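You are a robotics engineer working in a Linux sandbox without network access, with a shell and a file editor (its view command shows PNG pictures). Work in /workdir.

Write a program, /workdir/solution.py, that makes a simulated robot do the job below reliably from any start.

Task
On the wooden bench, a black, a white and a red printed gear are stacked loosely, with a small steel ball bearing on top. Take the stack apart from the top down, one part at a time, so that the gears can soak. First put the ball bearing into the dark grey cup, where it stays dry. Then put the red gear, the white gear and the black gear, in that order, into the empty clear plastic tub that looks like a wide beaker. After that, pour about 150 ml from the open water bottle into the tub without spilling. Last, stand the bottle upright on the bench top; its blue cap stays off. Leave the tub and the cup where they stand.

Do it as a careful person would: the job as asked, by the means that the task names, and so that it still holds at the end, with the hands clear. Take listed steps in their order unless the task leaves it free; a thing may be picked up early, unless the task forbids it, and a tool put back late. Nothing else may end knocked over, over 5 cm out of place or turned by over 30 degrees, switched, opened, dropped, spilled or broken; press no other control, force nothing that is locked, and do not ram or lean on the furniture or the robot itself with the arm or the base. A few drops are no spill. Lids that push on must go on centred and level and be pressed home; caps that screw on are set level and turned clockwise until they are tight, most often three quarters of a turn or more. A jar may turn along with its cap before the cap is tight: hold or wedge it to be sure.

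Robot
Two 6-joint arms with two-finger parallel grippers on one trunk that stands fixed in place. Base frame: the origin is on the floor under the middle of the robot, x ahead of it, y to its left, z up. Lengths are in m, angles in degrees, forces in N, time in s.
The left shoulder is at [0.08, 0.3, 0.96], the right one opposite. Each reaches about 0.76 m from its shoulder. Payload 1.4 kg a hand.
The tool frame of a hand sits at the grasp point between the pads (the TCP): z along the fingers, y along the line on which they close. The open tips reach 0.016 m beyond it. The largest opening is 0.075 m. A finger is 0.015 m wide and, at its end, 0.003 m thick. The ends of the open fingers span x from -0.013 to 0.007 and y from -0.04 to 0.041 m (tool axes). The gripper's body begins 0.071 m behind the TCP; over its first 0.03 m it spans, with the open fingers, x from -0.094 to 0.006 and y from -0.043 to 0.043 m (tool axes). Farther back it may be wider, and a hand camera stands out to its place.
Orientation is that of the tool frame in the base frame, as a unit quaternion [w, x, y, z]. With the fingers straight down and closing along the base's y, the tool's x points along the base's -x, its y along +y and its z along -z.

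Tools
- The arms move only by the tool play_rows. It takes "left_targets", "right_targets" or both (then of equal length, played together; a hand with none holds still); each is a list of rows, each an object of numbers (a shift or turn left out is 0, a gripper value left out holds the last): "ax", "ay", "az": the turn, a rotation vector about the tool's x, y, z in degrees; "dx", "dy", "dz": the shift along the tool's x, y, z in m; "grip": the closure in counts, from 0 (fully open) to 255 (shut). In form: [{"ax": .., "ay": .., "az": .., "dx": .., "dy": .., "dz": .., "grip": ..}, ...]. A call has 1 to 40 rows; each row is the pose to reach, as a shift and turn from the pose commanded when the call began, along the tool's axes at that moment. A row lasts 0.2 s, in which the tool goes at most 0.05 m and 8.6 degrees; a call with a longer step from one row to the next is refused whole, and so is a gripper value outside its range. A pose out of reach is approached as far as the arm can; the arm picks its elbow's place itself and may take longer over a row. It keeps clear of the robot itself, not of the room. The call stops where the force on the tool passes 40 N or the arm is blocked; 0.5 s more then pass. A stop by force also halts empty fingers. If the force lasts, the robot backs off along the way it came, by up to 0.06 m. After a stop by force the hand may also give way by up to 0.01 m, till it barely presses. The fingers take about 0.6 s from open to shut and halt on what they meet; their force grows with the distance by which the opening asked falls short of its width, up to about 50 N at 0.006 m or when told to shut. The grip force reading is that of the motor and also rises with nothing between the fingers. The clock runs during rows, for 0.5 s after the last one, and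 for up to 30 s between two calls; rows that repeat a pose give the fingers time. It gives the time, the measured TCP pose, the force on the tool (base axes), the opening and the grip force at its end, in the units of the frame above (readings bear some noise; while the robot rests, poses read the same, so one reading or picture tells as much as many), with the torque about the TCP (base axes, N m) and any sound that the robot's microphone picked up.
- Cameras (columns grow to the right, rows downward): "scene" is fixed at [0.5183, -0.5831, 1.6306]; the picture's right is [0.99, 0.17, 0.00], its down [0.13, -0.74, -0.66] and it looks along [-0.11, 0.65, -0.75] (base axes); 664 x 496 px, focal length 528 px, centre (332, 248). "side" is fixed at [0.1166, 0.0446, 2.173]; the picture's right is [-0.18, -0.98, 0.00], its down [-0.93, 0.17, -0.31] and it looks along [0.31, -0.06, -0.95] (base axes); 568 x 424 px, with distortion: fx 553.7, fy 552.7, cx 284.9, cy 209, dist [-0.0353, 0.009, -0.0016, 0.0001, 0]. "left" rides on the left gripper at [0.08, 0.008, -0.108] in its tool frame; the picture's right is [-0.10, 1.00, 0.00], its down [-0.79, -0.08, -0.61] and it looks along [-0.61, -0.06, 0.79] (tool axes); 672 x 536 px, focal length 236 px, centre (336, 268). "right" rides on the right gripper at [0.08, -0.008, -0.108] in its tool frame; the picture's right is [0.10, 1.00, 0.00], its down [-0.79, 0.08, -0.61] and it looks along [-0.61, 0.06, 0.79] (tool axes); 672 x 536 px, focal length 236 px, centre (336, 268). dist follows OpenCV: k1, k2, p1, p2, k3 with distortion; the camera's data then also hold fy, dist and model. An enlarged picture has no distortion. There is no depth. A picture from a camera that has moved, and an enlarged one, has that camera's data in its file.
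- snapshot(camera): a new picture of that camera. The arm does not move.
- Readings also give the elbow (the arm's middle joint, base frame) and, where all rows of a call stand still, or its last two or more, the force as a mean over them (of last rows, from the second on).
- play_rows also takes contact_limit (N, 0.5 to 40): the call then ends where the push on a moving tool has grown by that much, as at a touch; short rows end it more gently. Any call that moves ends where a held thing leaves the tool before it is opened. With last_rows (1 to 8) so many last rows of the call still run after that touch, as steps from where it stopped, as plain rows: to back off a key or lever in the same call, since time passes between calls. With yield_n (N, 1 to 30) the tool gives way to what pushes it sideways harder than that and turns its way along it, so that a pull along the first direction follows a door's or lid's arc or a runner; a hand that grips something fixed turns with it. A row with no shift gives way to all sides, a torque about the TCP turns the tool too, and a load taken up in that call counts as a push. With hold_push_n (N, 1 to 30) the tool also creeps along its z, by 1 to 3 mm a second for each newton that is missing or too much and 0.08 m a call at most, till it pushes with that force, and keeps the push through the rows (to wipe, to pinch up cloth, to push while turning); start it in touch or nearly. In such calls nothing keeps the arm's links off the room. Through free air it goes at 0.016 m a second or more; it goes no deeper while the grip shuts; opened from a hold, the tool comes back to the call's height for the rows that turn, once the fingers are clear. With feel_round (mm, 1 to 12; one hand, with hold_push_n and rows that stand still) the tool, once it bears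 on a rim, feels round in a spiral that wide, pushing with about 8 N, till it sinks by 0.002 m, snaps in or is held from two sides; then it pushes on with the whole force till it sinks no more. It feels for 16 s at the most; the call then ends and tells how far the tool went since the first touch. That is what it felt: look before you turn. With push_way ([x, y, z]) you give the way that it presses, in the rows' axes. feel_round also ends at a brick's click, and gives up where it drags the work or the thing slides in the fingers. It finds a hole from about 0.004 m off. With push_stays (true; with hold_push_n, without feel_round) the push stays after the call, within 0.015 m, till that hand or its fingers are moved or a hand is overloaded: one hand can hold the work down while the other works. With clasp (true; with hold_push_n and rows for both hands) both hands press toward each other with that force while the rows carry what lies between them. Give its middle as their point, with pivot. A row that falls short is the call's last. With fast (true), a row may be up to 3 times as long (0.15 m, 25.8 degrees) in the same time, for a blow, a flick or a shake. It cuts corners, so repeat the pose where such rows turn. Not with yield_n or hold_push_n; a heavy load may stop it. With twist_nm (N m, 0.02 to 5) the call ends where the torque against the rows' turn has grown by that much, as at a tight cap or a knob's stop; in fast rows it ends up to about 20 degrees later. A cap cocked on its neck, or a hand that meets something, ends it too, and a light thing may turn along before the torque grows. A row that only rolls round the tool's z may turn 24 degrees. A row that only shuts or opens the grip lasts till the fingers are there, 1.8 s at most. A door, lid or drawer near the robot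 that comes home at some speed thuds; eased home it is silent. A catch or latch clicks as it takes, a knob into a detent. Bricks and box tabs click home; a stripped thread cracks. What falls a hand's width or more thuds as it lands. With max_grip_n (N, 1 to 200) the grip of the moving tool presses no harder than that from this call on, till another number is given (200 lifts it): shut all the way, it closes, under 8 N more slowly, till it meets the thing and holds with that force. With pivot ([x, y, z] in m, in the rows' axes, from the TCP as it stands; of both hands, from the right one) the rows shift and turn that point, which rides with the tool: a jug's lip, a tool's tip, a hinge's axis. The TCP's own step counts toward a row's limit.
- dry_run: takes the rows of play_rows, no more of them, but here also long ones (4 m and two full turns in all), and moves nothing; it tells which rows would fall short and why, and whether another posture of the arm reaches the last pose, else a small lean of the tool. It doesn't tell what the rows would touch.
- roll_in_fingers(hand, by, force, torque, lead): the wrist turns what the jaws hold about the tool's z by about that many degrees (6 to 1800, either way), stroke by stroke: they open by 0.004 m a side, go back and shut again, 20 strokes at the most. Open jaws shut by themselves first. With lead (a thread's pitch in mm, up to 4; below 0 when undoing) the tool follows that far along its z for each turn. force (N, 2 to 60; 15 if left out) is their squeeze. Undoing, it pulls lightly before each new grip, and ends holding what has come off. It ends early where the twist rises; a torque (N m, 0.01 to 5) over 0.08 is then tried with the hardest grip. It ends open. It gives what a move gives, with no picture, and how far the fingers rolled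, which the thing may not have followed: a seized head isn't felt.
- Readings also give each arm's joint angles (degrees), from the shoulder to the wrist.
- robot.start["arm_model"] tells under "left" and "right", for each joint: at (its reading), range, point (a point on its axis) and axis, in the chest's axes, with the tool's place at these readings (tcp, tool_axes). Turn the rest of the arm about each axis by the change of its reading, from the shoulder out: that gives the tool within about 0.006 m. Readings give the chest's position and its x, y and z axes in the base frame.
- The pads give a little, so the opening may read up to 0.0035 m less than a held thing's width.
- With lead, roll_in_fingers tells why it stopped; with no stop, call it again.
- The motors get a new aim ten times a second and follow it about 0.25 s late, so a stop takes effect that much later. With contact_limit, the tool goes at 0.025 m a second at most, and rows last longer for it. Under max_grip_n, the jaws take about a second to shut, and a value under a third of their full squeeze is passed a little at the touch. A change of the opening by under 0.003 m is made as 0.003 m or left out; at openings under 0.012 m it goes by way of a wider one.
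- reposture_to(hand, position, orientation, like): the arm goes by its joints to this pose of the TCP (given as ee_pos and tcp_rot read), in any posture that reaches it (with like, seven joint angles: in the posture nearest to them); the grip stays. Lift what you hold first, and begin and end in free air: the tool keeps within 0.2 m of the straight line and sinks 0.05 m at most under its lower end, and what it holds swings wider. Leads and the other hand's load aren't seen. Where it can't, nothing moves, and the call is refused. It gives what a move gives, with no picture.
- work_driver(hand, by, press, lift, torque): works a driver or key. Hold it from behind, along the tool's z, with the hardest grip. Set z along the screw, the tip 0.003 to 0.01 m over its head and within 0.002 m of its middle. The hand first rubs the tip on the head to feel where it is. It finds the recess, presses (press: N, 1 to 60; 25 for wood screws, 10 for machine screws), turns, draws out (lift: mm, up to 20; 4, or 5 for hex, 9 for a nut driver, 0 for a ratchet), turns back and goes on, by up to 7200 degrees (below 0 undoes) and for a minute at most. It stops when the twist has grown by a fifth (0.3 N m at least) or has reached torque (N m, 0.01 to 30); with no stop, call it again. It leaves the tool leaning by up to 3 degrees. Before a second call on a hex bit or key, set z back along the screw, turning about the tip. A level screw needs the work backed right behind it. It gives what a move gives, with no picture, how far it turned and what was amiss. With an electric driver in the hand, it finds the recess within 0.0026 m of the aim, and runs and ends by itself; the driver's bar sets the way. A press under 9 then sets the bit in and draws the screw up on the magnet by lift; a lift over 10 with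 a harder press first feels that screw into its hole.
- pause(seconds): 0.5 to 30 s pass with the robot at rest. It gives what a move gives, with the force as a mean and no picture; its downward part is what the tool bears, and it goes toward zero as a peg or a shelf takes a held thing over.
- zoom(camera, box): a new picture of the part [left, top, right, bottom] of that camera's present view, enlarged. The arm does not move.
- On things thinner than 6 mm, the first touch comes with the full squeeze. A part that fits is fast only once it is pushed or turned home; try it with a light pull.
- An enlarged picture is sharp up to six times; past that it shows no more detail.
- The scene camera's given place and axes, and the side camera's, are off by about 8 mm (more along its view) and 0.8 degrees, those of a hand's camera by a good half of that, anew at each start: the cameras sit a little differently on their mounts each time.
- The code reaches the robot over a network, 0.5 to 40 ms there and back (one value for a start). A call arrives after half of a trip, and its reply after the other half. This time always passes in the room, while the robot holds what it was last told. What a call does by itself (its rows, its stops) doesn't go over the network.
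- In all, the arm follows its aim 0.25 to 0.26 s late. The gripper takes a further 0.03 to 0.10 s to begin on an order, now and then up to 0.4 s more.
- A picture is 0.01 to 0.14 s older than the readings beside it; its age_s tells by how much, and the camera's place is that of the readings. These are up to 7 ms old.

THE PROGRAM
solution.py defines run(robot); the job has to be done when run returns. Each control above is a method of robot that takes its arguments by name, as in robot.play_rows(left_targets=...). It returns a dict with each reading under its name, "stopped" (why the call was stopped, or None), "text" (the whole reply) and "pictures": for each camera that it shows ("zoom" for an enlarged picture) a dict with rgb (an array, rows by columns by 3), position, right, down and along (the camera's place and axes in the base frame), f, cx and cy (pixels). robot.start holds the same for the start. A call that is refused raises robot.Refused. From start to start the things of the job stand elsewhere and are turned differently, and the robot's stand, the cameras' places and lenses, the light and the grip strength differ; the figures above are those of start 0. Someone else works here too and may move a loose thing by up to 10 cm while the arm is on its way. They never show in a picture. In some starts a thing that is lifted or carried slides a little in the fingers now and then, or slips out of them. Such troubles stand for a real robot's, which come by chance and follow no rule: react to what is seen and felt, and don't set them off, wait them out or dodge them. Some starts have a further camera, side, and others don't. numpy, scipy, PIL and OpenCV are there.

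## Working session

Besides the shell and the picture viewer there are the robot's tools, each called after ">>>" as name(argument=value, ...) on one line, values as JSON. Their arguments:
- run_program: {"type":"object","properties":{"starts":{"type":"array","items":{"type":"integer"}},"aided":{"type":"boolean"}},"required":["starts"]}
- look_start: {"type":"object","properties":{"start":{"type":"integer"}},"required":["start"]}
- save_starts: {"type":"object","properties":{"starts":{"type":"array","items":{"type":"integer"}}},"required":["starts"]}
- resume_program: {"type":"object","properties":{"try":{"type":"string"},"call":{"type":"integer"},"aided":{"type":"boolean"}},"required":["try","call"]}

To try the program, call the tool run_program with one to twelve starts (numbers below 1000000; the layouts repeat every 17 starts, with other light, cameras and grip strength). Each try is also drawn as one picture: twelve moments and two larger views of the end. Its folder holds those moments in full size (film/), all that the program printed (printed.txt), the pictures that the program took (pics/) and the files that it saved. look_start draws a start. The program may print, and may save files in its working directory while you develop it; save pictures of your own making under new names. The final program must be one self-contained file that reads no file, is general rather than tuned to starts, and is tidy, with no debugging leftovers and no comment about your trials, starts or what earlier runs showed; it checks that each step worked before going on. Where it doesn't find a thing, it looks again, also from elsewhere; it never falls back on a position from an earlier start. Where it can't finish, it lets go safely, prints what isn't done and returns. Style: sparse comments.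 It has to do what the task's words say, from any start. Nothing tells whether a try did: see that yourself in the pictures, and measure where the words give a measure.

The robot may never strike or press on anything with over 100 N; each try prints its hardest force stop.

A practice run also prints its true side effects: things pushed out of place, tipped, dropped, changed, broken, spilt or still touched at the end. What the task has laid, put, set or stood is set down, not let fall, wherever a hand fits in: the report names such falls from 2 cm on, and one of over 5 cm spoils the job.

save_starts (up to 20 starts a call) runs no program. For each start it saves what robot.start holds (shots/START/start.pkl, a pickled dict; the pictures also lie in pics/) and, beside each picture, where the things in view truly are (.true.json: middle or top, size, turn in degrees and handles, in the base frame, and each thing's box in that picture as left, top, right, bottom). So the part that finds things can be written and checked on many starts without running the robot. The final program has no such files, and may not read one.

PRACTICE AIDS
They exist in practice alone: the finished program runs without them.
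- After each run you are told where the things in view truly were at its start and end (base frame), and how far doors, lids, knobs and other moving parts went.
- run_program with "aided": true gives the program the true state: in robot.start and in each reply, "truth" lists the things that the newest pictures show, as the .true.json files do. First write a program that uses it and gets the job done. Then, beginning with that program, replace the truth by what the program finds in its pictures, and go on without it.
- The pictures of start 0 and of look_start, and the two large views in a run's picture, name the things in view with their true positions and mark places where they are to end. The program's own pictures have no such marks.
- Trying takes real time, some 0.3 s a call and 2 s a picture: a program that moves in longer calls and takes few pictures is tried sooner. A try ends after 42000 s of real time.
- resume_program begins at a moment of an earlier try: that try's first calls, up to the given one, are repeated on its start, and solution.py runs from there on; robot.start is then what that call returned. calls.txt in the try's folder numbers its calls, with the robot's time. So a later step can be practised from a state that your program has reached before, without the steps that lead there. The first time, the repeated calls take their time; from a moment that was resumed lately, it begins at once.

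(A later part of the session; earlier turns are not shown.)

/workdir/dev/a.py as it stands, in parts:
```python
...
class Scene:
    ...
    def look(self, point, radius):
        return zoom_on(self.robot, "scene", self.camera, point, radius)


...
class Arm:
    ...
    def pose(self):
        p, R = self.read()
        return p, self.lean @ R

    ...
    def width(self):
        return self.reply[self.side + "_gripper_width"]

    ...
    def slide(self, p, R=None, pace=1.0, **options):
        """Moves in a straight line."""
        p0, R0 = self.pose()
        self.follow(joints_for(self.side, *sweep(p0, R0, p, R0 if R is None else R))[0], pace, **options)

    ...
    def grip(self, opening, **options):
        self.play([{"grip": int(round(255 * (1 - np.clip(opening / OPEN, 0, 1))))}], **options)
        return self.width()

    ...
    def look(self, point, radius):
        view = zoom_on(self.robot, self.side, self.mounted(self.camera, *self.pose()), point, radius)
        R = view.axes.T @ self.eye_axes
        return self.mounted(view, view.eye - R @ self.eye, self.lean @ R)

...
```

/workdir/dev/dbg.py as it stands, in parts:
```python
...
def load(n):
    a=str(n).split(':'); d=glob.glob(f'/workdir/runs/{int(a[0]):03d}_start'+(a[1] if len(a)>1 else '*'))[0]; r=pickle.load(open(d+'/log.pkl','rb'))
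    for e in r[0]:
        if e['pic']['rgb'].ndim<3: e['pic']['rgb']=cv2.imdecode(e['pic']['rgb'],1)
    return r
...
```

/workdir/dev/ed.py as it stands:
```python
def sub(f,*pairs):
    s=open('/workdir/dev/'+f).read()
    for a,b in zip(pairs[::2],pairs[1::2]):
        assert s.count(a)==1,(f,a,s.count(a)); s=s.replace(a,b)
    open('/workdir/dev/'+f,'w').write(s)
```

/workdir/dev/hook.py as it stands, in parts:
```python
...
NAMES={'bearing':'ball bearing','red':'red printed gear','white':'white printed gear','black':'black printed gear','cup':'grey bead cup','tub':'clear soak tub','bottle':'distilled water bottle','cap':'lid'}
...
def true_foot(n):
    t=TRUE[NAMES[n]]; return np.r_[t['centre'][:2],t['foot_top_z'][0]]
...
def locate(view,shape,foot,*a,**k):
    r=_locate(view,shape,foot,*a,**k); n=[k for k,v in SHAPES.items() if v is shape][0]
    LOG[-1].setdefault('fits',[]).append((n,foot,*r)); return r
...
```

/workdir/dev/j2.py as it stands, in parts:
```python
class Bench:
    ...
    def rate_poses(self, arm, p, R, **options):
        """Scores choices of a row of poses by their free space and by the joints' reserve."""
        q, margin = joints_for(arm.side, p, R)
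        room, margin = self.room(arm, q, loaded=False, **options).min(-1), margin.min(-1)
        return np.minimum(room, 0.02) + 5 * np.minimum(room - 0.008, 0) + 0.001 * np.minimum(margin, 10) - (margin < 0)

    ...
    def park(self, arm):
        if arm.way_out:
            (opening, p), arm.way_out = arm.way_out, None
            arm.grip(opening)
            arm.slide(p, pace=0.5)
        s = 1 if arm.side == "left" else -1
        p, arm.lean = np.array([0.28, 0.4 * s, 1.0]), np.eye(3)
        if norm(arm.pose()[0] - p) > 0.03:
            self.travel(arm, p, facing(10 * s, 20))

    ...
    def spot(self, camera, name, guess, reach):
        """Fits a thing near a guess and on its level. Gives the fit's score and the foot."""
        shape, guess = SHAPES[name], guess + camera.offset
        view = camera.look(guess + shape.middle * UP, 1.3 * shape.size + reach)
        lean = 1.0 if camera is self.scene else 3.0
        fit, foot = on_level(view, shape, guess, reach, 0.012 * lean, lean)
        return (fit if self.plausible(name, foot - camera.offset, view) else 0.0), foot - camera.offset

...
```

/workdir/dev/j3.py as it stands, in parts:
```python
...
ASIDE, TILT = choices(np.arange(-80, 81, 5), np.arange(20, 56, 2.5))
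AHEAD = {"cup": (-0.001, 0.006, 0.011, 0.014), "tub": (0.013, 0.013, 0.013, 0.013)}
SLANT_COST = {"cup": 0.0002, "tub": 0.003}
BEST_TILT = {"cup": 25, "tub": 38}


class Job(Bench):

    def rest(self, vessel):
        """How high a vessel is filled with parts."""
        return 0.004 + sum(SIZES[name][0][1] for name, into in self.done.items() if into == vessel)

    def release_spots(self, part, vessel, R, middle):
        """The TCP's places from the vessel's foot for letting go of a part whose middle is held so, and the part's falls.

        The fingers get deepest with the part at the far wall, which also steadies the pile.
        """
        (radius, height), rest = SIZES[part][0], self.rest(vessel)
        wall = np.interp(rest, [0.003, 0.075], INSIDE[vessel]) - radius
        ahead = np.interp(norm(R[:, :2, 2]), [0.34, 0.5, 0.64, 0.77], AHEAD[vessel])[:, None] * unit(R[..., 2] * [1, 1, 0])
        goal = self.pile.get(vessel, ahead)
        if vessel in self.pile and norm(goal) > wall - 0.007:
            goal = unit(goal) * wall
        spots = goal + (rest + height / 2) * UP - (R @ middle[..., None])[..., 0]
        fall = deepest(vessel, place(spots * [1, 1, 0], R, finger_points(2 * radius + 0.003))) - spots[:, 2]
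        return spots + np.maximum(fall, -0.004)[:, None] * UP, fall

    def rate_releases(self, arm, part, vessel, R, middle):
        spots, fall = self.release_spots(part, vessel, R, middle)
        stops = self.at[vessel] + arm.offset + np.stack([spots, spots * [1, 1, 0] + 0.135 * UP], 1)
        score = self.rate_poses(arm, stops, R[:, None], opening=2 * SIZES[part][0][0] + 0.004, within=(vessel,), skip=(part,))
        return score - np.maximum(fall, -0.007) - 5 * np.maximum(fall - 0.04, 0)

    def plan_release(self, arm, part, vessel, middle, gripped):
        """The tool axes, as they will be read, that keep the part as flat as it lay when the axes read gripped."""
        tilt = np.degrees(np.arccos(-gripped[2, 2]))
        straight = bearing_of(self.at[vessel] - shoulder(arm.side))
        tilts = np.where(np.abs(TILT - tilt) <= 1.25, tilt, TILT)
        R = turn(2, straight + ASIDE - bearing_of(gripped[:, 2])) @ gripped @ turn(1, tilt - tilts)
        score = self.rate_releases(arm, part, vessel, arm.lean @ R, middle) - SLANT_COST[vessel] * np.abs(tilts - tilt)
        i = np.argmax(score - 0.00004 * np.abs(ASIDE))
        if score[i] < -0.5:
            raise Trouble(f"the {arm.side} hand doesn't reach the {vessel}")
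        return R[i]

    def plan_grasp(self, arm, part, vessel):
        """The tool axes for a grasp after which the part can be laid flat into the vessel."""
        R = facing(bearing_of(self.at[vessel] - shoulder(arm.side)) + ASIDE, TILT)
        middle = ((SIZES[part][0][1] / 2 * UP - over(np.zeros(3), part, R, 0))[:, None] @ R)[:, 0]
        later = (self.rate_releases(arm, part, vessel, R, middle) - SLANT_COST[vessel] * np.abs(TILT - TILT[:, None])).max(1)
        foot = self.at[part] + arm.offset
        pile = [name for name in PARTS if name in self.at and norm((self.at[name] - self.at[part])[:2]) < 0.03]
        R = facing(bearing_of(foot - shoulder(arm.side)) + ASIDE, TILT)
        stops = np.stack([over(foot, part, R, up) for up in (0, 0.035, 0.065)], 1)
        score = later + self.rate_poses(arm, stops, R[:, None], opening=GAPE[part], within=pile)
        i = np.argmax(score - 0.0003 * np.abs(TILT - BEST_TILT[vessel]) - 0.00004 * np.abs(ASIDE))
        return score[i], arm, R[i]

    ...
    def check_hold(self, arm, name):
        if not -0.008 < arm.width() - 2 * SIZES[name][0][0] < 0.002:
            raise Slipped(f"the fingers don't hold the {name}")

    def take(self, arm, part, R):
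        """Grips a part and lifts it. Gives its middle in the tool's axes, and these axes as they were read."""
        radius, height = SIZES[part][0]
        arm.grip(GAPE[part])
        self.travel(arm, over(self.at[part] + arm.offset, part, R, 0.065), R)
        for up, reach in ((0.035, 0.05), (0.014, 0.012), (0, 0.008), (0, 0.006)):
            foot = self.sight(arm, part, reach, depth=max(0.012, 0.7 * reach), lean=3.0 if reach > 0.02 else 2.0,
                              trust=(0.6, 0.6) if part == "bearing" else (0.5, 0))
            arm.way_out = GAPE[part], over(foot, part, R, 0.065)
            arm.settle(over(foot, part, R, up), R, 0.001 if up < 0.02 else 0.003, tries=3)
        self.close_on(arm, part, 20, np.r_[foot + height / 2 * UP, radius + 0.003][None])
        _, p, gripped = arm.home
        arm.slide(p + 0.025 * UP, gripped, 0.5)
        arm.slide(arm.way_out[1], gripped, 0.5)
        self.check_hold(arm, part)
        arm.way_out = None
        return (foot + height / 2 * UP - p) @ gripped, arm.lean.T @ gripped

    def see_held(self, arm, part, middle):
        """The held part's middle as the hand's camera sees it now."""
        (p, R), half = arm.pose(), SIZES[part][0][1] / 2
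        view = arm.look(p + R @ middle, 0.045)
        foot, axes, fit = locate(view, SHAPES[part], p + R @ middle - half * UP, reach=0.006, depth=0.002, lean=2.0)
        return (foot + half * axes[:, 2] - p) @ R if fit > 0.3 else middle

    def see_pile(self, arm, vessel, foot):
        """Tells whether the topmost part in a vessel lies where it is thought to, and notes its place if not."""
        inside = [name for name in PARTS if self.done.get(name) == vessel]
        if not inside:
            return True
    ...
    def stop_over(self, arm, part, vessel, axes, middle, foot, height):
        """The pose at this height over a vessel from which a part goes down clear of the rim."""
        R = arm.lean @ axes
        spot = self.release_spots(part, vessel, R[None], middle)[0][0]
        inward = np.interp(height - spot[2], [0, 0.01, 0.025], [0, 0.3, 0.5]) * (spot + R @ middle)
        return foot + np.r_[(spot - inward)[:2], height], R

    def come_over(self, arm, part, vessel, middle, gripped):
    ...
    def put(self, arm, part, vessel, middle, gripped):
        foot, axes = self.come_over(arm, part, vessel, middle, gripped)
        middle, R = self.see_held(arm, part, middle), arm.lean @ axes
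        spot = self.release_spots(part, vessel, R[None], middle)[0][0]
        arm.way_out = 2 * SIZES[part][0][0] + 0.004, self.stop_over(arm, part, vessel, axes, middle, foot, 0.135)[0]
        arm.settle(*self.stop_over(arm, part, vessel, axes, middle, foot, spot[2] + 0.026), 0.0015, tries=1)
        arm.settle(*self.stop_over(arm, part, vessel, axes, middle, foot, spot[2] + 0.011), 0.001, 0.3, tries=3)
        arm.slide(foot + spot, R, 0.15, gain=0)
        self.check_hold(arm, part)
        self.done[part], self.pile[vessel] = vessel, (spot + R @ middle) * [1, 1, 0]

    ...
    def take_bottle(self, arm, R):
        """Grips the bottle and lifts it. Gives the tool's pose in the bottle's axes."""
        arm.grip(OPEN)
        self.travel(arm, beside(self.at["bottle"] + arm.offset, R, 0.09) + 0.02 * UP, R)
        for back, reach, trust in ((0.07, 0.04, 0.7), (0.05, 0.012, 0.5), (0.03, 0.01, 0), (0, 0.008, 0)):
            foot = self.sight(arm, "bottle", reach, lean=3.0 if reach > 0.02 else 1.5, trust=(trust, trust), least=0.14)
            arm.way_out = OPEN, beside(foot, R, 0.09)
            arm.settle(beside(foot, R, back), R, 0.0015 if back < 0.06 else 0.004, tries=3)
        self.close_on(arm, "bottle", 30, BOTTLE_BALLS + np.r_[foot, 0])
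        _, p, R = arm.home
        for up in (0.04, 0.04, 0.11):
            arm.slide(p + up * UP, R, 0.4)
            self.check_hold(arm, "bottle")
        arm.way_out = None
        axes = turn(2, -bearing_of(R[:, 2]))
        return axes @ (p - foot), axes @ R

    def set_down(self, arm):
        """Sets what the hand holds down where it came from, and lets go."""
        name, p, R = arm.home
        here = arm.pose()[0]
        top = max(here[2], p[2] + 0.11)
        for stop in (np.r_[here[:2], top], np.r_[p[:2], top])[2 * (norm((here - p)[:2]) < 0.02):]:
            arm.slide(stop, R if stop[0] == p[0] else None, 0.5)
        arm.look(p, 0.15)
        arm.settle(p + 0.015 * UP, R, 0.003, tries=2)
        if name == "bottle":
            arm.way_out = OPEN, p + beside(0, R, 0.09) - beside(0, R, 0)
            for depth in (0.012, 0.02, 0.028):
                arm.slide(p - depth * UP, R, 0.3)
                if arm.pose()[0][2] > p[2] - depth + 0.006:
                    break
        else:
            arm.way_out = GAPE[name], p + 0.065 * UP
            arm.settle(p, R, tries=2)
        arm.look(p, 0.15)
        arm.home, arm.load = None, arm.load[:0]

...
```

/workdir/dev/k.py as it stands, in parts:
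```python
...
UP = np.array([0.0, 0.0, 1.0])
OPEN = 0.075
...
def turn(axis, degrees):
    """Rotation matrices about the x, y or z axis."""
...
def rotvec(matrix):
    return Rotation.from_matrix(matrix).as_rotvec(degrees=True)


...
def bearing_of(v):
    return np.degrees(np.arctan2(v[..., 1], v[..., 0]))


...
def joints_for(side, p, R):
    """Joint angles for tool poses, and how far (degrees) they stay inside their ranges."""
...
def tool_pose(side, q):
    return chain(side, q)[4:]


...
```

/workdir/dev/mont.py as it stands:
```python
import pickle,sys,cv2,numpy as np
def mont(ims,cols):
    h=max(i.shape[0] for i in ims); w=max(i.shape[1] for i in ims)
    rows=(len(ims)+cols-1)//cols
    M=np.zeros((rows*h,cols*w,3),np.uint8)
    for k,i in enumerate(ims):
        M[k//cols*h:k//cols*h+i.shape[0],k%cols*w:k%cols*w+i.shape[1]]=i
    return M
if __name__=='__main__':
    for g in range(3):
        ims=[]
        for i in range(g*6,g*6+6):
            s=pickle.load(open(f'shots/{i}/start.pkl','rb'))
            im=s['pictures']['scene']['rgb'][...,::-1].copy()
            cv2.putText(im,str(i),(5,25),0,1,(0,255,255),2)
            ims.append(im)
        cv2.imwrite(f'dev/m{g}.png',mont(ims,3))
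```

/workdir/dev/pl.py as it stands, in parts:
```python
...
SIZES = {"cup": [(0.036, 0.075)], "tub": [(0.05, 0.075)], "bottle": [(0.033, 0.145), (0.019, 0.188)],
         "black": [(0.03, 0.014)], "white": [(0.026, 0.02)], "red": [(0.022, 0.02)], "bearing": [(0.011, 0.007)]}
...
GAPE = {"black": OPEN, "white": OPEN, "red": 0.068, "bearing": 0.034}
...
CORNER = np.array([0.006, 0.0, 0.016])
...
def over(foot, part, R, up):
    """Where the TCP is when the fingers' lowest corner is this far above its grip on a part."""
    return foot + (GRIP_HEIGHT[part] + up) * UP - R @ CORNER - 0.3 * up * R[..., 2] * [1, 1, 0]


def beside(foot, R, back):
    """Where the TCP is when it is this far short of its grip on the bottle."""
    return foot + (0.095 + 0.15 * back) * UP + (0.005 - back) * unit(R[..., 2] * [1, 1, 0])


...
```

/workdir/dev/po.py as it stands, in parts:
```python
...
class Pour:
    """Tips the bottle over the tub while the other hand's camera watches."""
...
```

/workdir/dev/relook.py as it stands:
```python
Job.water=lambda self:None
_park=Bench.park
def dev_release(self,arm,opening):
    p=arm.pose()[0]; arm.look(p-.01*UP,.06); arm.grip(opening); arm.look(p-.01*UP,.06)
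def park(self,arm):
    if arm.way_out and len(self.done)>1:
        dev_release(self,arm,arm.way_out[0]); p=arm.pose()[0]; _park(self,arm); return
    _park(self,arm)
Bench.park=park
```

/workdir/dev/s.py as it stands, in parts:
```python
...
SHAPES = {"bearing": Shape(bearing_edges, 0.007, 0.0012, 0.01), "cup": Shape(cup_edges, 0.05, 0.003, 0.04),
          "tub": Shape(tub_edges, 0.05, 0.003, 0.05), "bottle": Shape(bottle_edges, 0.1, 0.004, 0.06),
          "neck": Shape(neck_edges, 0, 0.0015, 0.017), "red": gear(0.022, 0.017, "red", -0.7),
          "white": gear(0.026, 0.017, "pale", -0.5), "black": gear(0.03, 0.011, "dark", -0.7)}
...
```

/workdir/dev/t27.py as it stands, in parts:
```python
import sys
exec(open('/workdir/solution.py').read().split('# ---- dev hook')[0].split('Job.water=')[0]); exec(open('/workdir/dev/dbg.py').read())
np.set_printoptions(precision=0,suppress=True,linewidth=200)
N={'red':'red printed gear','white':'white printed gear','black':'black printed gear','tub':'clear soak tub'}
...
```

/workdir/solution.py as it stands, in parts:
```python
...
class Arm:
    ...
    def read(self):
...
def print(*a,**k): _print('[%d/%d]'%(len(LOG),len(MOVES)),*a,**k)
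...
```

>>> run_program(starts=[68,70,72,74,80,82], aided=true)

```text
start 68: the program ran to its end; ended at 543 s after 448 calls; force stops 0; side effects: soak tub was pushed out of place; soak tub was dropped, not set down; picture: runs/024_start68/film.png
truly, at the start (base frame, m): ball bearing middle [0.54, -0.03, 0.907], turned -90.0 degrees; grey bead cup middle [0.502, 0.136, 0.888], turned -101.0 degrees; red printed gear middle [0.54, -0.03, 0.894], turned -90.0 degrees; clear soak tub middle [0.488, -0.242, 0.888], turned 26.0 degrees; white printed gear middle [0.54, -0.03, 0.874], turned -90.0 degrees; black printed gear middle [0.54, -0.03, 0.857], turned -90.0 degrees; distilled water bottle middle [0.635, -0.195, 0.944], turned -22.0 degrees; finishing bench top top [0.68, 0.11, 0.85], turned -90.0 degrees; lid middle [0.6, -0.38, 0.858], turned -90.0 degrees; tools drawer middle [0.623, 0.36, 0.652], slid to 0.0 (shut 0.0, open 0.38); sponge middle [0.73, 0.24, 0.866]; support scrap middle [0.695, 0.123, 0.86], turned -97.0 degrees; kitchen scale tare button middle [0.714, 0.475, 0.869], slid to -0.0 (shut 0.0, open 0.002); yellow scrap tray middle [0.725, 0.115, 0.87], turned 0.0 degrees; support scrap middle [0.725, 0.115, 0.86], turned -88.0 degrees; support scrap middle [0.755, 0.107, 0.86], turned -79.0 degrees
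truly, at the end (base frame, m): ball bearing middle [0.502, 0.141, 0.857], turned -74.0 degrees; grey bead cup middle [0.501, 0.139, 0.888], turned -100.0 degrees; red printed gear middle [0.346, -0.535, 0.014], turned -79.0 degrees; clear soak tub middle [0.336, -0.526, 0.038], turned 19.0 degrees; white printed gear middle [0.543, -0.032, 0.874], turned -78.0 degrees; black printed gear middle [0.54, -0.03, 0.857], turned -90.0 degrees; distilled water bottle middle [0.635, -0.195, 0.944], turned -22.0 degrees; finishing bench top top [0.68, 0.11, 0.85], turned -90.0 degrees; lid middle [0.6, -0.38, 0.858], turned -90.0 degrees; white filament offcut middle [0.685, -0.46, 0.851], turned -110.0 degrees
truly, parts that move: tools drawer slides from 0 (shut) to 380 (open) mm: 0 at the start, 0 to 0 on the way, 0 at the end; kitchen scale tare button slides from 0 (shut) to 2 (open) mm: -0 at the start, -0 to -0 on the way, -0 at the end; brass insert of the grey block slides from 0 (shut) to 6 (open) mm: 0 at the start, 0 to 0 on the way, 0 at the end; brass insert of the white block slides from 0 (shut) to 6 (open) mm: 0 at the start, 0 to 0 on the way, 0 at the end; brass insert of the green block slides from 0 (shut) to 6 (open) mm: 0 at the start, 0 to 0 on the way, 0 at the end; dryer dial turns from -35 (shut) to 35 (open) degrees: -35 at the start, -35 to -35 on the way, -35 at the end; insert press switch turns from -35 (shut) to 35 (open) degrees: -35 at the start, -35 to -35 on the way, -35 at the end
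[54/60] the left hand doesn't reach the tub
[64/69] no way for the left arm
[92/83] the left hand doesn't reach the tub
[159/113] the right hand doesn't reach the tub
[212/140] the left hand doesn't get over the tub
[266/168] the tub can't be found
[270/178] cpu 59 clock 543

start 70: the program ran to its end; ended at 237 s after 159 calls; force stops 0; side effects: none; picture: runs/024_start70/film.png
truly, at the start (base frame, m): ball bearing middle [0.54, 0.02, 0.907], turned -90.0 degrees; grey bead cup middle [0.513, 0.23, 0.888], turned -148.0 degrees; red printed gear middle [0.54, 0.02, 0.894], turned -90.0 degrees; clear soak tub middle [0.478, -0.169, 0.888], turned -103.0 degrees; white printed gear middle [0.54, 0.02, 0.874], turned -90.0 degrees; black printed gear middle [0.54, 0.02, 0.857], turned -90.0 degrees; distilled water bottle middle [0.588, -0.179, 0.944], turned 171.0 degrees; finishing bench top top [0.68, 0.16, 0.85], turned -90.0 degrees; lid middle [0.6, -0.33, 0.858], turned -90.0 degrees; support scrap middle [0.695, 0.173, 0.86], turned -97.0 degrees; sponge middle [0.73, 0.29, 0.866]; grey printed cover plate middle [0.73, -0.345, 0.86], turned 0.0 degrees; tools drawer middle [0.623, 0.41, 0.652], slid to 0.0 (shut 0.0, open 0.38); sanding block middle [0.74, -0.24, 0.865], turned -5.0 degrees; yellow scrap tray middle [0.725, 0.165, 0.87], turned 0.0 degrees; support scrap middle [0.725, 0.165, 0.86], turned -88.0 degrees
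truly, at the end (base frame, m): ball bearing middle [0.524, 0.222, 0.857], turned -17.0 degrees; grey bead cup middle [0.512, 0.231, 0.888], turned -147.0 degrees; red printed gear middle [0.492, -0.168, 0.864], turned -126.0 degrees; clear soak tub middle [0.476, -0.169, 0.888], turned -100.0 degrees; white printed gear middle [0.489, -0.169, 0.884], turned -127.0 degrees; black printed gear middle [0.484, -0.169, 0.901], turned -127.0 degrees; distilled water bottle middle [0.588, -0.179, 0.944], turned 171.0 degrees; finishing bench top top [0.68, 0.16, 0.85], turned -90.0 degrees; lid middle [0.6, -0.33, 0.858], turned -90.0 degrees
truly, parts that move: tools drawer slides from 0 (shut) to 380 (open) mm: 0 at the start, 0 to 0 on the way, 0 at the end; brass insert of the green block slides from 0 (shut) to 6 (open) mm: 0 at the start, 0 to 0 on the way, 0 at the end; dryer dial turns from -35 (shut) to 35 (open) degrees: -35 at the start, -35 to -35 on the way, -35 at the end; brass insert of the white block slides from 0 (shut) to 6 (open) mm: 0 at the start, 0 to 0 on the way, 0 at the end; brass insert of the grey block slides from 0 (shut) to 6 (open) mm: 0 at the start, 0 to 0 on the way, 0 at the end
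[66/93] cpu 14 clock 237

start 72: the program ran to its end; ended at 276 s after 172 calls; force stops 0; side effects: none; picture: runs/024_start72/film.png
truly, at the start (base frame, m): ball bearing middle [0.59, 0.02, 0.907], turned -90.0 degrees; grey bead cup middle [0.555, 0.173, 0.888], turned 23.0 degrees; red printed gear middle [0.59, 0.02, 0.894], turned -90.0 degrees; clear soak tub middle [0.566, -0.102, 0.888], turned -158.0 degrees; white printed gear middle [0.59, 0.02, 0.874], turned -90.0 degrees; black printed gear middle [0.59, 0.02, 0.857], turned -90.0 degrees; distilled water bottle middle [0.575, -0.241, 0.944], turned -128.0 degrees; finishing bench top top [0.73, 0.16, 0.85], turned -90.0 degrees; lid middle [0.65, -0.33, 0.858], turned -90.0 degrees; support scrap middle [0.745, 0.173, 0.86], turned -97.0 degrees; tools drawer middle [0.673, 0.41, 0.652], slid to 0.0 (shut 0.0, open 0.38); sponge middle [0.78, 0.29, 0.866]; grey printed cover plate middle [0.78, -0.345, 0.86], turned 0.0 degrees; sanding block middle [0.79, -0.24, 0.865], turned -5.0 degrees; yellow scrap tray middle [0.775, 0.165, 0.87], turned 0.0 degrees; support scrap middle [0.775, 0.165, 0.86], turned -88.0 degrees
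truly, at the end (base frame, m): ball bearing middle [0.554, 0.177, 0.857], turned -74.0 degrees; grey bead cup middle [0.555, 0.174, 0.888], turned 23.0 degrees; red printed gear middle [0.58, -0.096, 0.864], turned -117.0 degrees; clear soak tub middle [0.566, -0.105, 0.888], turned -158.0 degrees; white printed gear middle [0.565, -0.119, 0.878], turned -55.0 degrees; black printed gear middle [0.549, -0.114, 0.895], turned -61.0 degrees; distilled water bottle middle [0.575, -0.241, 0.944], turned -128.0 degrees; finishing bench top top [0.73, 0.16, 0.85], turned -90.0 degrees; lid middle [0.65, -0.33, 0.858], turned -90.0 degrees
truly, parts that move: tools drawer slides from 0 (shut) to 380 (open) mm: 0 at the start, 0 to 0 on the way, 0 at the end; brass insert of the white block slides from 0 (shut) to 6 (open) mm: 0 at the start, 0 to 0 on the way, 0 at the end; brass insert of the green block slides from 0 (shut) to 6 (open) mm: 0 at the start, 0 to 0 on the way, 0 at the end; brass insert of the grey block slides from 0 (shut) to 6 (open) mm: 0 at the start, 0 to 0 on the way, 0 at the end; insert press switch turns from -35 (shut) to 35 (open) degrees: -35 at the start, -35 to -35 on the way, -35 at the end
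[66/106] cpu 15 clock 276

start 74: the program ran to its end; ended at 276 s after 168 calls; force stops 0; side effects: none; picture: runs/024_start74/film.png
truly, at the start (base frame, m): ball bearing middle [0.54, 0.07, 0.907], turned -90.0 degrees; grey bead cup middle [0.475, 0.27, 0.888], turned -101.0 degrees; red printed gear middle [0.54, 0.07, 0.894], turned -90.0 degrees; clear soak tub middle [0.52, -0.068, 0.888], turned -7.0 degrees; white printed gear middle [0.54, 0.07, 0.874], turned -90.0 degrees; black printed gear middle [0.54, 0.07, 0.857], turned -90.0 degrees; distilled water bottle middle [0.655, -0.074, 0.944], turned -163.0 degrees; finishing bench top top [0.68, 0.21, 0.85], turned -90.0 degrees; lid middle [0.6, -0.28, 0.858], turned -90.0 degrees; grey printed cover plate middle [0.73, -0.295, 0.86], turned 0.0 degrees; pliers middle [0.718, -0.452, 0.858], turned -82.0 degrees; sanding block middle [0.74, -0.19, 0.865], turned -5.0 degrees; grey printed block middle [0.725, -0.08, 0.857], turned -90.0 degrees; support scrap middle [0.695, 0.223, 0.86], turned -97.0 degrees; dryer dial middle [0.794, -0.45, 0.887], turned to -35.0 degrees (shut -35.0, open 35.0); tools drawer middle [0.623, 0.46, 0.652], slid to 0.0 (shut 0.0, open 0.38)
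truly, at the end (base frame, m): ball bearing middle [0.473, 0.27, 0.865], turned -131.0 degrees; grey bead cup middle [0.475, 0.27, 0.888], turned -101.0 degrees; red printed gear middle [0.519, -0.059, 0.864], turned -111.0 degrees; clear soak tub middle [0.514, -0.072, 0.888], turned -12.0 degrees; white printed gear middle [0.519, -0.062, 0.884], turned -71.0 degrees; black printed gear middle [0.516, -0.065, 0.901], turned -65.0 degrees; distilled water bottle middle [0.655, -0.074, 0.944], turned -163.0 degrees; finishing bench top top [0.68, 0.21, 0.85], turned -90.0 degrees; lid middle [0.6, -0.28, 0.858], turned -90.0 degrees
truly, parts that move: dryer dial turns from -35 (shut) to 35 (open) degrees: -35 at the start, -35 to -35 on the way, -35 at the end; tools drawer slides from 0 (shut) to 380 (open) mm: 0 at the start, 0 to 0 on the way, 0 at the end; brass insert of the white block slides from 0 (shut) to 6 (open) mm: 0 at the start, 0 to 0 on the way, 0 at the end; brass insert of the green block slides from 0 (shut) to 6 (open) mm: 0 at the start, 0 to 0 on the way, 0 at the end; brass insert of the grey block slides from 0 (shut) to 6 (open) mm: 0 at the start, 0 to 0 on the way, 0 at the end; insert press switch turns from -35 (shut) to 35 (open) degrees: -35 at the start, -35 to -35 on the way, -35 at the end
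[65/103] cpu 14 clock 275

start 80: the program ran to its end; ended at 266 s after 165 calls; force stops 0; side effects: none; picture: runs/024_start80/film.png
truly, at the start (base frame, m): ball bearing middle [0.59, 0.07, 0.907], turned -90.0 degrees; grey bead cup middle [0.507, 0.167, 0.888], turned 96.0 degrees; red printed gear middle [0.59, 0.07, 0.894], turned -90.0 degrees; clear soak tub middle [0.499, -0.088, 0.888], turned 96.0 degrees; white printed gear middle [0.59, 0.07, 0.874], turned -90.0 degrees; black printed gear middle [0.59, 0.07, 0.857], turned -90.0 degrees; distilled water bottle middle [0.553, -0.288, 0.944], turned 23.0 degrees; finishing bench top top [0.73, 0.21, 0.85], turned -90.0 degrees; lid middle [0.65, -0.28, 0.858], turned -90.0 degrees; support scrap middle [0.745, 0.223, 0.86], turned -97.0 degrees; sponge middle [0.78, 0.34, 0.866]; yellow scrap tray middle [0.775, 0.215, 0.87], turned 0.0 degrees; support scrap middle [0.775, 0.215, 0.86], turned -88.0 degrees; tools drawer middle [0.673, 0.46, 0.652], slid to 0.0 (shut 0.0, open 0.38); support scrap middle [0.805, 0.207, 0.86], turned -79.0 degrees; brass insert of the white block middle [0.77, 0.08, 0.866], slid to 0.0 (shut 0.0, open 0.006)
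truly, at the end (base frame, m): ball bearing middle [0.514, 0.166, 0.857], turned -88.0 degrees; grey bead cup middle [0.507, 0.168, 0.888], turned 97.0 degrees; red printed gear middle [0.506, -0.095, 0.864], turned -120.0 degrees; clear soak tub middle [0.501, -0.084, 0.888], turned 94.0 degrees; white printed gear middle [0.509, -0.097, 0.884], turned -143.0 degrees; black printed gear middle [0.509, -0.088, 0.901], turned -147.0 degrees; distilled water bottle middle [0.553, -0.288, 0.944], turned 23.0 degrees; finishing bench top top [0.73, 0.21, 0.85], turned -90.0 degrees; lid middle [0.65, -0.28, 0.858], turned -90.0 degrees
truly, parts that move: tools drawer slides from 0 (shut) to 380 (open) mm: 0 at the start, 0 to 0 on the way, 0 at the end; brass insert of the white block slides from 0 (shut) to 6 (open) mm: 0 at the start, 0 to 0 on the way, 0 at the end; brass insert of the green block slides from 0 (shut) to 6 (open) mm: 0 at the start, 0 to 0 on the way, 0 at the end; brass insert of the grey block slides from 0 (shut) to 6 (open) mm: 0 at the start, 0 to 0 on the way, 0 at the end
[64/101] cpu 14 clock 266

start 82: the program ran to its end; ended at 274 s after 168 calls; force stops 0; side effects: none; picture: runs/024_start82/film.png
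truly, at the start (base frame, m): ball bearing middle [0.59, 0.02, 0.907], turned -90.0 degrees; grey bead cup middle [0.506, 0.149, 0.888], turned -52.0 degrees; red printed gear middle [0.59, 0.02, 0.894], turned -90.0 degrees; clear soak tub middle [0.629, -0.094, 0.888], turned -122.0 degrees; white printed gear middle [0.59, 0.02, 0.874], turned -90.0 degrees; black printed gear middle [0.59, 0.02, 0.857], turned -90.0 degrees; distilled water bottle middle [0.591, -0.259, 0.944], turned -107.0 degrees; finishing bench top top [0.73, 0.16, 0.85], turned -90.0 degrees; lid middle [0.65, -0.33, 0.858], turned -90.0 degrees; support scrap middle [0.745, 0.173, 0.86], turned -97.0 degrees; tools drawer middle [0.673, 0.41, 0.652], slid to 0.0 (shut 0.0, open 0.38); sponge middle [0.78, 0.29, 0.866]; grey printed cover plate middle [0.78, -0.345, 0.86], turned 0.0 degrees; sanding block middle [0.79, -0.24, 0.865], turned -5.0 degrees; yellow scrap tray middle [0.775, 0.165, 0.87], turned 0.0 degrees; support scrap middle [0.775, 0.165, 0.86], turned -88.0 degrees
truly, at the end (base frame, m): ball bearing middle [0.499, 0.151, 0.857], turned -86.0 degrees; grey bead cup middle [0.506, 0.149, 0.888], turned -52.0 degrees; red printed gear middle [0.638, -0.088, 0.864], turned -90.0 degrees; clear soak tub middle [0.632, -0.093, 0.888], turned -123.0 degrees; white printed gear middle [0.646, -0.085, 0.884], turned -87.0 degrees; black printed gear middle [0.612, -0.101, 0.883], turned -76.0 degrees; distilled water bottle middle [0.591, -0.259, 0.944], turned -107.0 degrees; finishing bench top top [0.73, 0.16, 0.85], turned -90.0 degrees; lid middle [0.65, -0.33, 0.858], turned -90.0 degrees
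truly, parts that move: tools drawer slides from 0 (shut) to 380 (open) mm: 0 at the start, 0 to 0 on the way, 0 at the end; brass insert of the white block slides from 0 (shut) to 6 (open) mm: 0 at the start, 0 to 0 on the way, 0 at the end; brass insert of the green block slides from 0 (shut) to 6 (open) mm: 0 at the start, 0 to 0 on the way, 0 at the end; brass insert of the grey block slides from 0 (shut) to 6 (open) mm: 0 at the start, 0 to 0 on the way, 0 at the end; insert press switch turns from -35 (shut) to 35 (open) degrees: -35 at the start, -35 to -35 on the way, -35 at the end
[64/104] cpu 14 clock 274
```

```bash
cd /workdir/dev; python3 t27.py 24:70 24:72 24:74 24:80 24:82; python3 - <<'EOF'
exec(open('/workdir/solution.py').read().split('# ---- dev hook')[0].split('Job.water=')[0]); exec(open('/workdir/dev/dbg.py').read())
np.set_printoptions(precision=0,suppress=True,linewidth=200)
L,M=load('24:68')[:2]
for i,e in enumerate(L[:36]):
    if i>22: print(i,e['tag'],e['cam'],np.array(e['T']['clear soak tub']['centre'])*1000,e['T']['clear soak tub'].get('tilt'),np.array(e['T']['red printed gear']['centre'])*1000,np.array(e['read']['right_ee_pos'])*1000,e['read']['right_gripper_width'],e['read']['right_tcp_rot'])
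EOF
python3 lm.py 24:68 3 0.7 27 28 29 30 31 32
```

```text
24:70
  33 r h-5 t36 [12.  1. 31.]0 > [16.  2. 14.]0 | tub [0. 0.] [-2.  0.]
  47 w h-5 t35 [13.  1. 36.]0 > [13.  1. 34.]0 | [16.  2. 14.]0 > [16.  2. 14.]0 | tub [0. 0.] [0. 0.]
  61 b h-5 t35 [ 8.  1. 53.]0 > [ 8.  1. 51.]0 | [13.  1. 34.]0 > [13.  1. 34.]0 | tub [0. 0.] [0. 0.]
24:72
  30 r h20 t43 [12.  0. 43.]1 > [12.  1. 14.]0 | tub [0. 0.] [0. 0.]
  44 w h20 t47 [12. -1. 49.]1 > [ -6. -14.  30.]18 | [12.  1. 14.]0 > [12.  0. 14.]0 | tub [0. 0.] [-1. -2.]
  61 b h25 t45 [-12.  -9.  83.]1 > [-19.  -1.  45.]51 | [ -7. -13.  30.]18 > [ -7. -12.  28.]42 | tub [0. 0.] [ 0. -1.]
24:74
  29 r h27 t40 [10.  2. 38.]0 > [ 8.  9. 14.]0 | tub [0. 0.] [-3.  0.]
  46 w h67 t38 [ 9.  1. 39.]1 > [12.  0. 34.]0 | [12.  2. 14.]0 > [15.  1. 14.]0 | tub [0. 0.] [-4.  2.]
  60 b h72 t37 [ 7.  0. 52.]1 > [ 7.  0. 51.]0 | [12. -1. 34.]0 > [11. -2. 34.]0 | tub [0. 0.] [0. 0.]
24:80
  31 r h-40 t43 [13.  0. 40.]0 > [10. -3. 14.]0 | tub [0. 0.] [0. 0.]
  45 w h-40 t45 [13.  0. 42.]3 > [13. -3. 34.]0 | [10. -3. 14.]0 > [10. -4. 14.]0 | tub [0. 0.] [0. 1.]
  59 b h-39 t45 [ 8.  3. 53.]3 > [ 9.  2. 51.]0 | [13. -4. 34.]0 > [14. -5. 34.]0 | tub [0. 0.] [-1.  3.]
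24:82
  31 r h31 t48 [20. -1. 40.]1 > [ 7.  2. 14.]0 | tub [4. 0.] [ 4. -1.]
  45 w h31 t51 [14. -1. 56.]1 > [16.  0. 34.]7 | [ 7.  2. 14.]0 > [ 7.  2. 14.]0 | tub [0. 0.] [0. 0.]
  59 b h26 t47 [ 7.  1. 56.]2 > [-21.   1.  33.]63 | [16.  1. 34.]7 > [16.  1. 34.]0 | tub [0. 0.] [-1.  0.]
23 take red right [ 488. -242.  888.] 0 [540. -31. 894.] [532. -30. 950.] 0.068 [0.251, -0.243, 0.935, 0.056]
24 take red right [ 488. -242.  888.] 0 [540. -31. 894.] [537. -29. 928.] 0.068 [0.252, -0.243, 0.935, 0.056]
25 take red right [ 488. -242.  888.] 0 [540. -31. 894.] [540. -29. 914.] 0.068 [0.249, -0.242, 0.936, 0.065]
26 come_over tub right [ 488. -242.  888.] 0 [ 495. -233.  971.] [ 494. -234.  989.] 0.043 [0.254, -0.052, 0.965, 0.026]
27 come_over tub right [ 488. -242.  888.] 0 [ 494. -243.  956.] [ 493. -243.  973.] 0.043 [0.258, -0.057, 0.964, 0.025]
28 see_held red right [ 488. -242.  888.] 0 [ 494. -243.  956.] [ 493. -243.  973.] 0.043 [0.258, -0.057, 0.964, 0.025]
29 dev_release red right [ 489. -243.  888.] 0 [ 500. -241.  875.] [ 499. -240.  892.] 0.043 [0.256, -0.058, 0.965, 0.025]
30 dev_release red right [ 489. -243.  888.] 0 [ 500. -241.  875.] [ 499. -240.  892.] 0.0435 [0.257, -0.058, 0.964, 0.026]
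31 find cup scene [ 272. -398. 1000.] 8 [ 279. -397.  975.] [ 281. -401. 1004.] 0.0449 [0.18, 0.088, 0.98, -0.018]
32 find tub scene [ 272. -398. 1000.] 8 [ 279. -397.  975.] [ 281. -401. 1004.] 0.0449 [0.18, 0.088, 0.98, -0.018]
33 hunt tub scene [ 272. -398. 1000.] 8 [ 279. -397.  975.] [ 281. -401. 1004.] 0.0449 [0.18, 0.088, 0.98, -0.018]
34 find tub scene [ 272. -398. 1000.] 8 [ 279. -397.  975.] [ 281. -401. 1004.] 0.0449 [0.18, 0.088, 0.98, -0.018]
35 find tub scene [ 272. -398. 1000.] 8 [ 279. -397.  975.] [ 281. -401. 1004.] 0.0449 [0.18, 0.088, 0.98, -0.018]
```

View /workdir/dev/a.png

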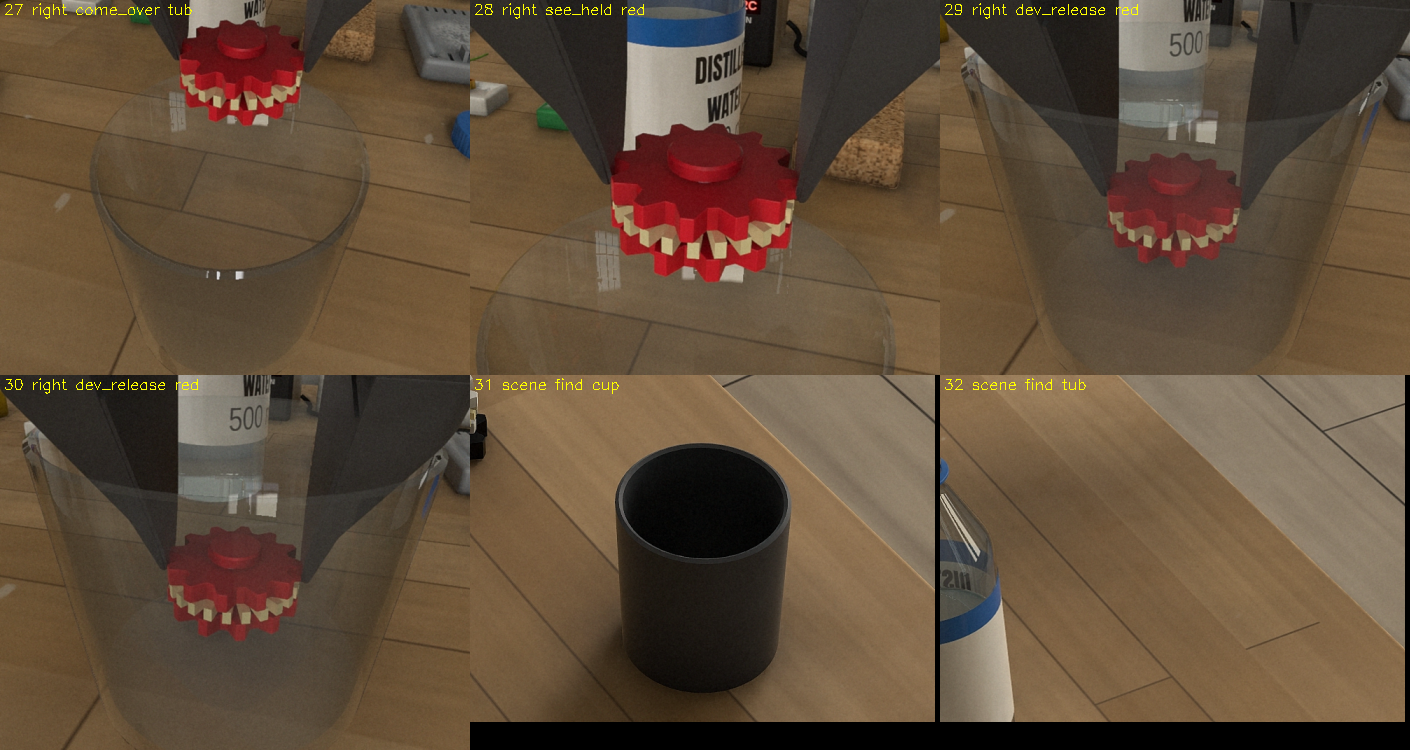

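```bash
cd /workdir/dev; python3 - <<'EOF'
from ed import sub
sub('j3.py','''        tilt = np.degrees(np.arccos(-gripped[2, 2]))
''','''        tilt = np.degrees(np.arccos(-gripped[2, 2]))
''',
'''middle) - SLANT_COST[vessel] * np.abs(tilts - tilt)
''','''middle) - slant_cost(part, tilt - tilts)
''',
'''middle) - SLANT_COST[vessel] * np.abs(TILT - TILT[:, None])).max(1)''','''middle) - slant_cost(part, TILT[:, None] - TILT)).max(1)''',
'''SLANT_COST = {"cup": 0.0002, "tub": 0.003}
BEST_TILT = {"cup": 25, "tub": 38}
''','''BEST_TILT = {"cup": 25, "tub": 38}


def slant_cost(part, dip):
    """The price of letting go with the part's far edge dipped by so many degrees."""
    if part == "bearing":
        return 0.0002 * np.abs(dip)
    return 0.0004 * np.abs(dip) + 0.003 * np.abs(dip - np.clip(dip, 0, 11 if part == "white" else 0))
''',
'''    def see_held(self, arm, part, middle):''','''    def see_held(self, arm, part, middle, gripped):''',
'''        view = arm.look(p + R @ middle, 0.045)
        foot, axes, fit = locate(view, SHAPES[part], p + R @ middle - half * UP, reach=0.006, depth=0.002, lean=2.0)
''','''        view, axes = arm.look(p + R @ middle, 0.045), arm.read()[1] @ gripped.T
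        foot, axes, fit = locate(view, SHAPES[part], p + R @ middle - half * axes[:, 2], axes, 0.006, 0.002, 2.0)
''',
'''self.see_held(arm, part, middle), arm''','''self.see_held(arm, part, middle, gripped), arm''',
'''        arm.way_out = 2 * SIZES[part][0][0] + 0.004, self.stop_over(arm, part, vessel, axes, middle, foot, 0.135)[0]
''','''        arm.way_out = 2 * SIZES[part][0][0] + 0.002, self.stop_over(arm, part, vessel, axes, middle, foot, 0.135)[0]
''',
'''        self.check_hold(arm, part)
        self.done[part], self.pile[vessel] = vessel, (spot + R @ middle) * [1, 1, 0]
''','''        self.check_hold(arm, part)
        self.done[part], self.pile[vessel] = vessel, (spot + R @ middle) * [1, 1, 0]
        self.foot, self.middle = foot, middle
        self.let_go(arm, 2 * SIZES[part][0][0])

    def let_go(self, arm, width):
        """Opens the fingers inside a vessel, higher up where its rim is in their way, and leaves them free of it."""
        for _ in range(6):
            reached = arm.grip(width + 0.005)
            arm.grip(reached - 0.0032)
            if reached > width + 0.004:
                return
            p, R = arm.pose()
            arm.slide(p - 0.004 * R[:, 2], R, 0.3, gain=0)
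''',
"np.maximum(fall, -0.004)[:, None] * UP","np.maximum(fall - 0.002, -0.007)[:, None] * UP")
sub('j2.py','''            arm.grip(opening)
            arm.slide(p''','''            if arm.width() < opening - 0.003:
                arm.grip(opening)
            arm.slide(p''')
open('relook.py','w').write('''_let_go=Job.let_go
def let_go(self,arm,width):
    dev_release(self,arm,width)
def dev_release(self,arm,width):
    p,R=arm.pose(); arm.look(p-.01*UP,.06); n=list(self.done)[-1]; v=self.done[n]; F=turn(2,bearing_of(R[:,2]))
    if TRUE and v=='tub':
        true=np.array(TRUE[NAMES[n]]['centre'])-true_foot(v); bel=p+R@self.middle-self.foot
        lag=(p-tool_pose(arm.side,arm.goal)[0])@F
        print(n,'true',true@F*1000,'-believed',(true-bel)@F*1000,'lag',lag*1000,'lean',rotvec(arm.lean)@F,'gh %.1f'%(1000*((R@(CORNER-self.middle))[2]+SIZES[n][0][1]/2)))
    k=len(MOVES); _let_go(self,arm,width); arm.look(p-.01*UP,.06)
    if len(MOVES)-k>2: print('retries',[m[2][arm.side+'_gripper_width'] for m in MOVES[k:]])
Job.let_go=let_go
def fill(self): self.look()
Pour.fill=fill
''')
sub('t27.py',"][::2]","][2::2]",".split('Job.water=')[0]",".split('_let_go=')[0]")
EOF
./mk.sh hook.py; python3 t22.py | cut -d'|' -f2- | awk 'NR==1||NR==5||NR==7||NR==8||NR>12'; ./mk.sh relook.py hook.py
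```

```text
 re r t30>30 h8 f10 c[13.  2.] | wh r t32>32 h8 f-4 c[15.  2.] | bl r t38>38 h8 f-8 c[13.  2.] 1.0s
 re r t43>43 h21 f22 c[12.  5.] | wh r t48>38 h21 f1 c[14.  5.] | bl r t45>45 h21 f-2 c[12.  5.] 0.9s
 re r t40>40 h27 f20 c[12.  6.] | wh r t38>32 h27 f-4 c[13.  7.] | bl r t40>40 h27 f-5 c[12.  6.] 0.8s
 re r t40>40 h17 f20 c[12.  4.] | wh r t40>32 h17 f-4 c[14.  4.] | bl r t38>38 h17 f-8 c[12.  4.] 0.9s
 re l t43>43 h-41 f22 c[10. -9.] | wh l t43>43 h-41 f6 c[ 11. -10.] | bl l t43>43 h-41 f-4 c[10. -9.] 0.8s
 re l t43>43 h-42 f22 c[10. -9.] | wh l t43>43 h-42 f6 c[ 11. -10.] | bl l t43>43 h-42 f-4 c[10. -9.] 0.8s
 re r t45>45 h20 f26 c[12.  4.] | wh r t48>48 h20 f9 c[14.  5.] | bl r t45>45 h20 f-2 c[12.  4.] 0.8s
 re r t35>35 h13 f13 c[13.  3.] | wh r t32>32 h13 f-4 c[14.  3.] | bl r t38>38 h13 f-8 c[13.  3.] 0.8s
 re r t43>43 h19 f22 c[12.  4.] | wh r t43>32 h19 f-4 c[14.  5.] | bl r t45>45 h19 f-2 c[12.  4.] 0.8s
```

```bash
cd /workdir/dev; python3 - <<'EOF'
from ed import sub
sub('j3.py','''        score = self.rate_poses(arm, stops, R[:, None], opening=2 * SIZES[part][0][0] + 0.004, within=(vessel,), skip=(part,))
''','''        R = R[:, None] @ turn(1, [0, -9])
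        score = self.rate_poses(arm, stops, R, opening=2 * SIZES[part][0][0] + 0.004, within=(vessel,), skip=(part,))
''',
'''        inward = np.interp(height - spot[2], [0, 0.01, 0.025], [0, 0.3, 0.5]) * (spot + R @ middle)
        return foot + np.r_[(spot - inward)[:2], height], R
''','''        inward, leaned = np.interp(height - spot[2], [0.01, 0.025], [0.75, 0.5]), R @ turn(1, -np.arange(13))
        p = foot + (inward * (spot + R @ middle) - leaned @ middle) * [1, 1, 0] + height * UP
        i = np.argmax(np.minimum(joints_for(arm.side, p, arm.lean.T @ leaned)[1], 8))
        return p[i], leaned[i]
''',
'''self.stop_over(arm, part, vessel, axes, middle, foot, 0.135)[0]
''','''*self.stop_over(arm, part, vessel, axes, middle, foot, 0.135)
''',
'arm.way_out = GAPE[part], over(foot, part, R, 0.065)','arm.way_out = GAPE[part], over(foot, part, R, 0.065), R',
'arm.way_out = OPEN, beside(foot, R, 0.09)','arm.way_out = OPEN, beside(foot, R, 0.09), R',
'beside(0, R, 0.09) - beside(0, R, 0)','beside(0, R, 0.09) - beside(0, R, 0), R',
'GAPE[name], p + 0.065 * UP','GAPE[name], p + 0.065 * UP, R')
sub('j2.py','(opening, p), arm.way_out','(opening, p, R), arm.way_out','arm.slide(p, pace=0.5)','arm.slide(p, R, 0.5)')
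EOF
./mk.sh hook.py; python3 t22.py | cut -c1-150; ./mk.sh relook.py hook.py
```

```text
0 be l t38>23 h-20 f31 c[ 1. -0.] | re r t30>30 h8 f10 c[13.  2.] | wh r t32>32 h8 f-4 c[15.  2.] | bl r t38>38 h8 f-8 c[13.  2.] 0.9s
1 be l t28>23 h-14 f31 c[ 1. -0.] | re l t30>30 h-42 f10 c[10. -9.] | wh l t32>32 h-42 f-4 c[ 11. -10.] | bl l t38>38 h-42 f-8 c[10. -9.] 0.9s
2 be l t32>23 h-9 f31 c[ 1. -0.] | re r t35>35 h12 f13 c[13.  3.] | wh r t38>38 h12 f1 c[14.  3.] | bl r t38>38 h12 f-8 c[13.  3.] 0.9s
3 be l t28>23 h-14 f31 c[ 1. -0.] | re l t30>30 h-39 f10 c[10. -8.] | wh l t32>32 h-39 f-4 c[11. -9.] | bl l t38>38 h-39 f-8 c[10. -8.] 0.9s
4 be l t40>25 h-14 f32 c[ 3. -1.] | re r t43>43 h21 f22 c[12.  5.] | wh r t48>38 h21 f1 c[14.  5.] | bl r t45>45 h21 f-2 c[12.  5.] 0.9s
5 be r t25>25 h43 f32 c[2. 2.] | re r t30>30 h22 f10 c[12.  5.] | wh r t38>32 h22 f-4 c[14.  5.] | bl r t32>32 h22 f-6 c[12.  5.] 0.9s
6 be l t28>23 h-4 f31 c[ 1. -0.] | re l t35>35 h-39 f13 c[10. -8.] | wh l t38>38 h-39 f1 c[12. -9.] | bl l t38>38 h-39 f-8 c[10. -8.] 0.9s
7 be l t28>23 h-16 f31 c[ 1. -0.] | re r t40>40 h17 f20 c[12.  4.] | wh r t40>32 h17 f-4 c[14.  4.] | bl r t38>38 h17 f-8 c[12.  4.] 0.9s
8 be l t38>30 h-20 f34 c[ 6. -2.] | re r t30>30 h16 f10 c[12.  4.] | wh r t32>32 h16 f-4 c[14.  4.] | bl r t38>38 h16 f-8 c[12.  4.] 0.9s
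9 be l t25>23 h-11 f31 c[ 1. -0.] | re r t30>30 h23 f10 c[12.  5.] | wh r t32>32 h23 f-4 c[14.  6.] | bl r t38>38 h23 f-8 c[12.  5.] 0.9s
10 be l t32>23 h-7 f31 c[ 1. -0.] | re r t35>35 h22 f13 c[12.  5.] | wh r t35>32 h22 f-4 c[14.  5.] | bl r t38>38 h22 f-8 c[12.  5.] 0.9s
11 be l t25>23 h-22 f31 c[ 1. -0.] | re r t30>30 h13 f10 c[13.  3.] | wh r t32>32 h13 f-4 c[14.  3.] | bl r t38>38 h13 f-8 c[13.  3.] 0.9s
12 be l t38>23 h-17 f31 c[ 1. -0.] | re l t35>35 h-41 f13 c[10. -9.] | wh l t35>35 h-41 f-0 c[ 11. -10.] | bl l t35>35 h-41 f-10 c[10. -9.] 0.9s
13 be l t40>35 h-16 f36 c[ 8. -2.] | re l t40>40 h-42 f20 c[10. -9.] | wh l t38>35 h-42 f-0 c[ 11. -10.] | bl l t38>38 h-42 f-8 c[10. -9.] 0.9s
14 be l t40>25 h-19 f32 c[ 2. -1.] | re r t43>43 h20 f22 c[12.  4.] | wh r t43>40 h20 f3 c[14.  5.] | bl r t40>40 h20 f-5 c[12.  4.] 0.9s
15 be l t32>25 h-17 f32 c[ 2. -1.] | re r t35>35 h13 f13 c[13.  3.] | wh r t32>32 h13 f-4 c[14.  3.] | bl r t38>38 h13 f-8 c[13.  3.] 0.9s
16 be l t43>25 h-21 f32 c[ 2. -1.] | re r t43>43 h19 f22 c[12.  4.] | wh r t43>32 h19 f-4 c[14.  5.] | bl r t45>45 h19 f-2 c[12.  4.] 0.9s
```

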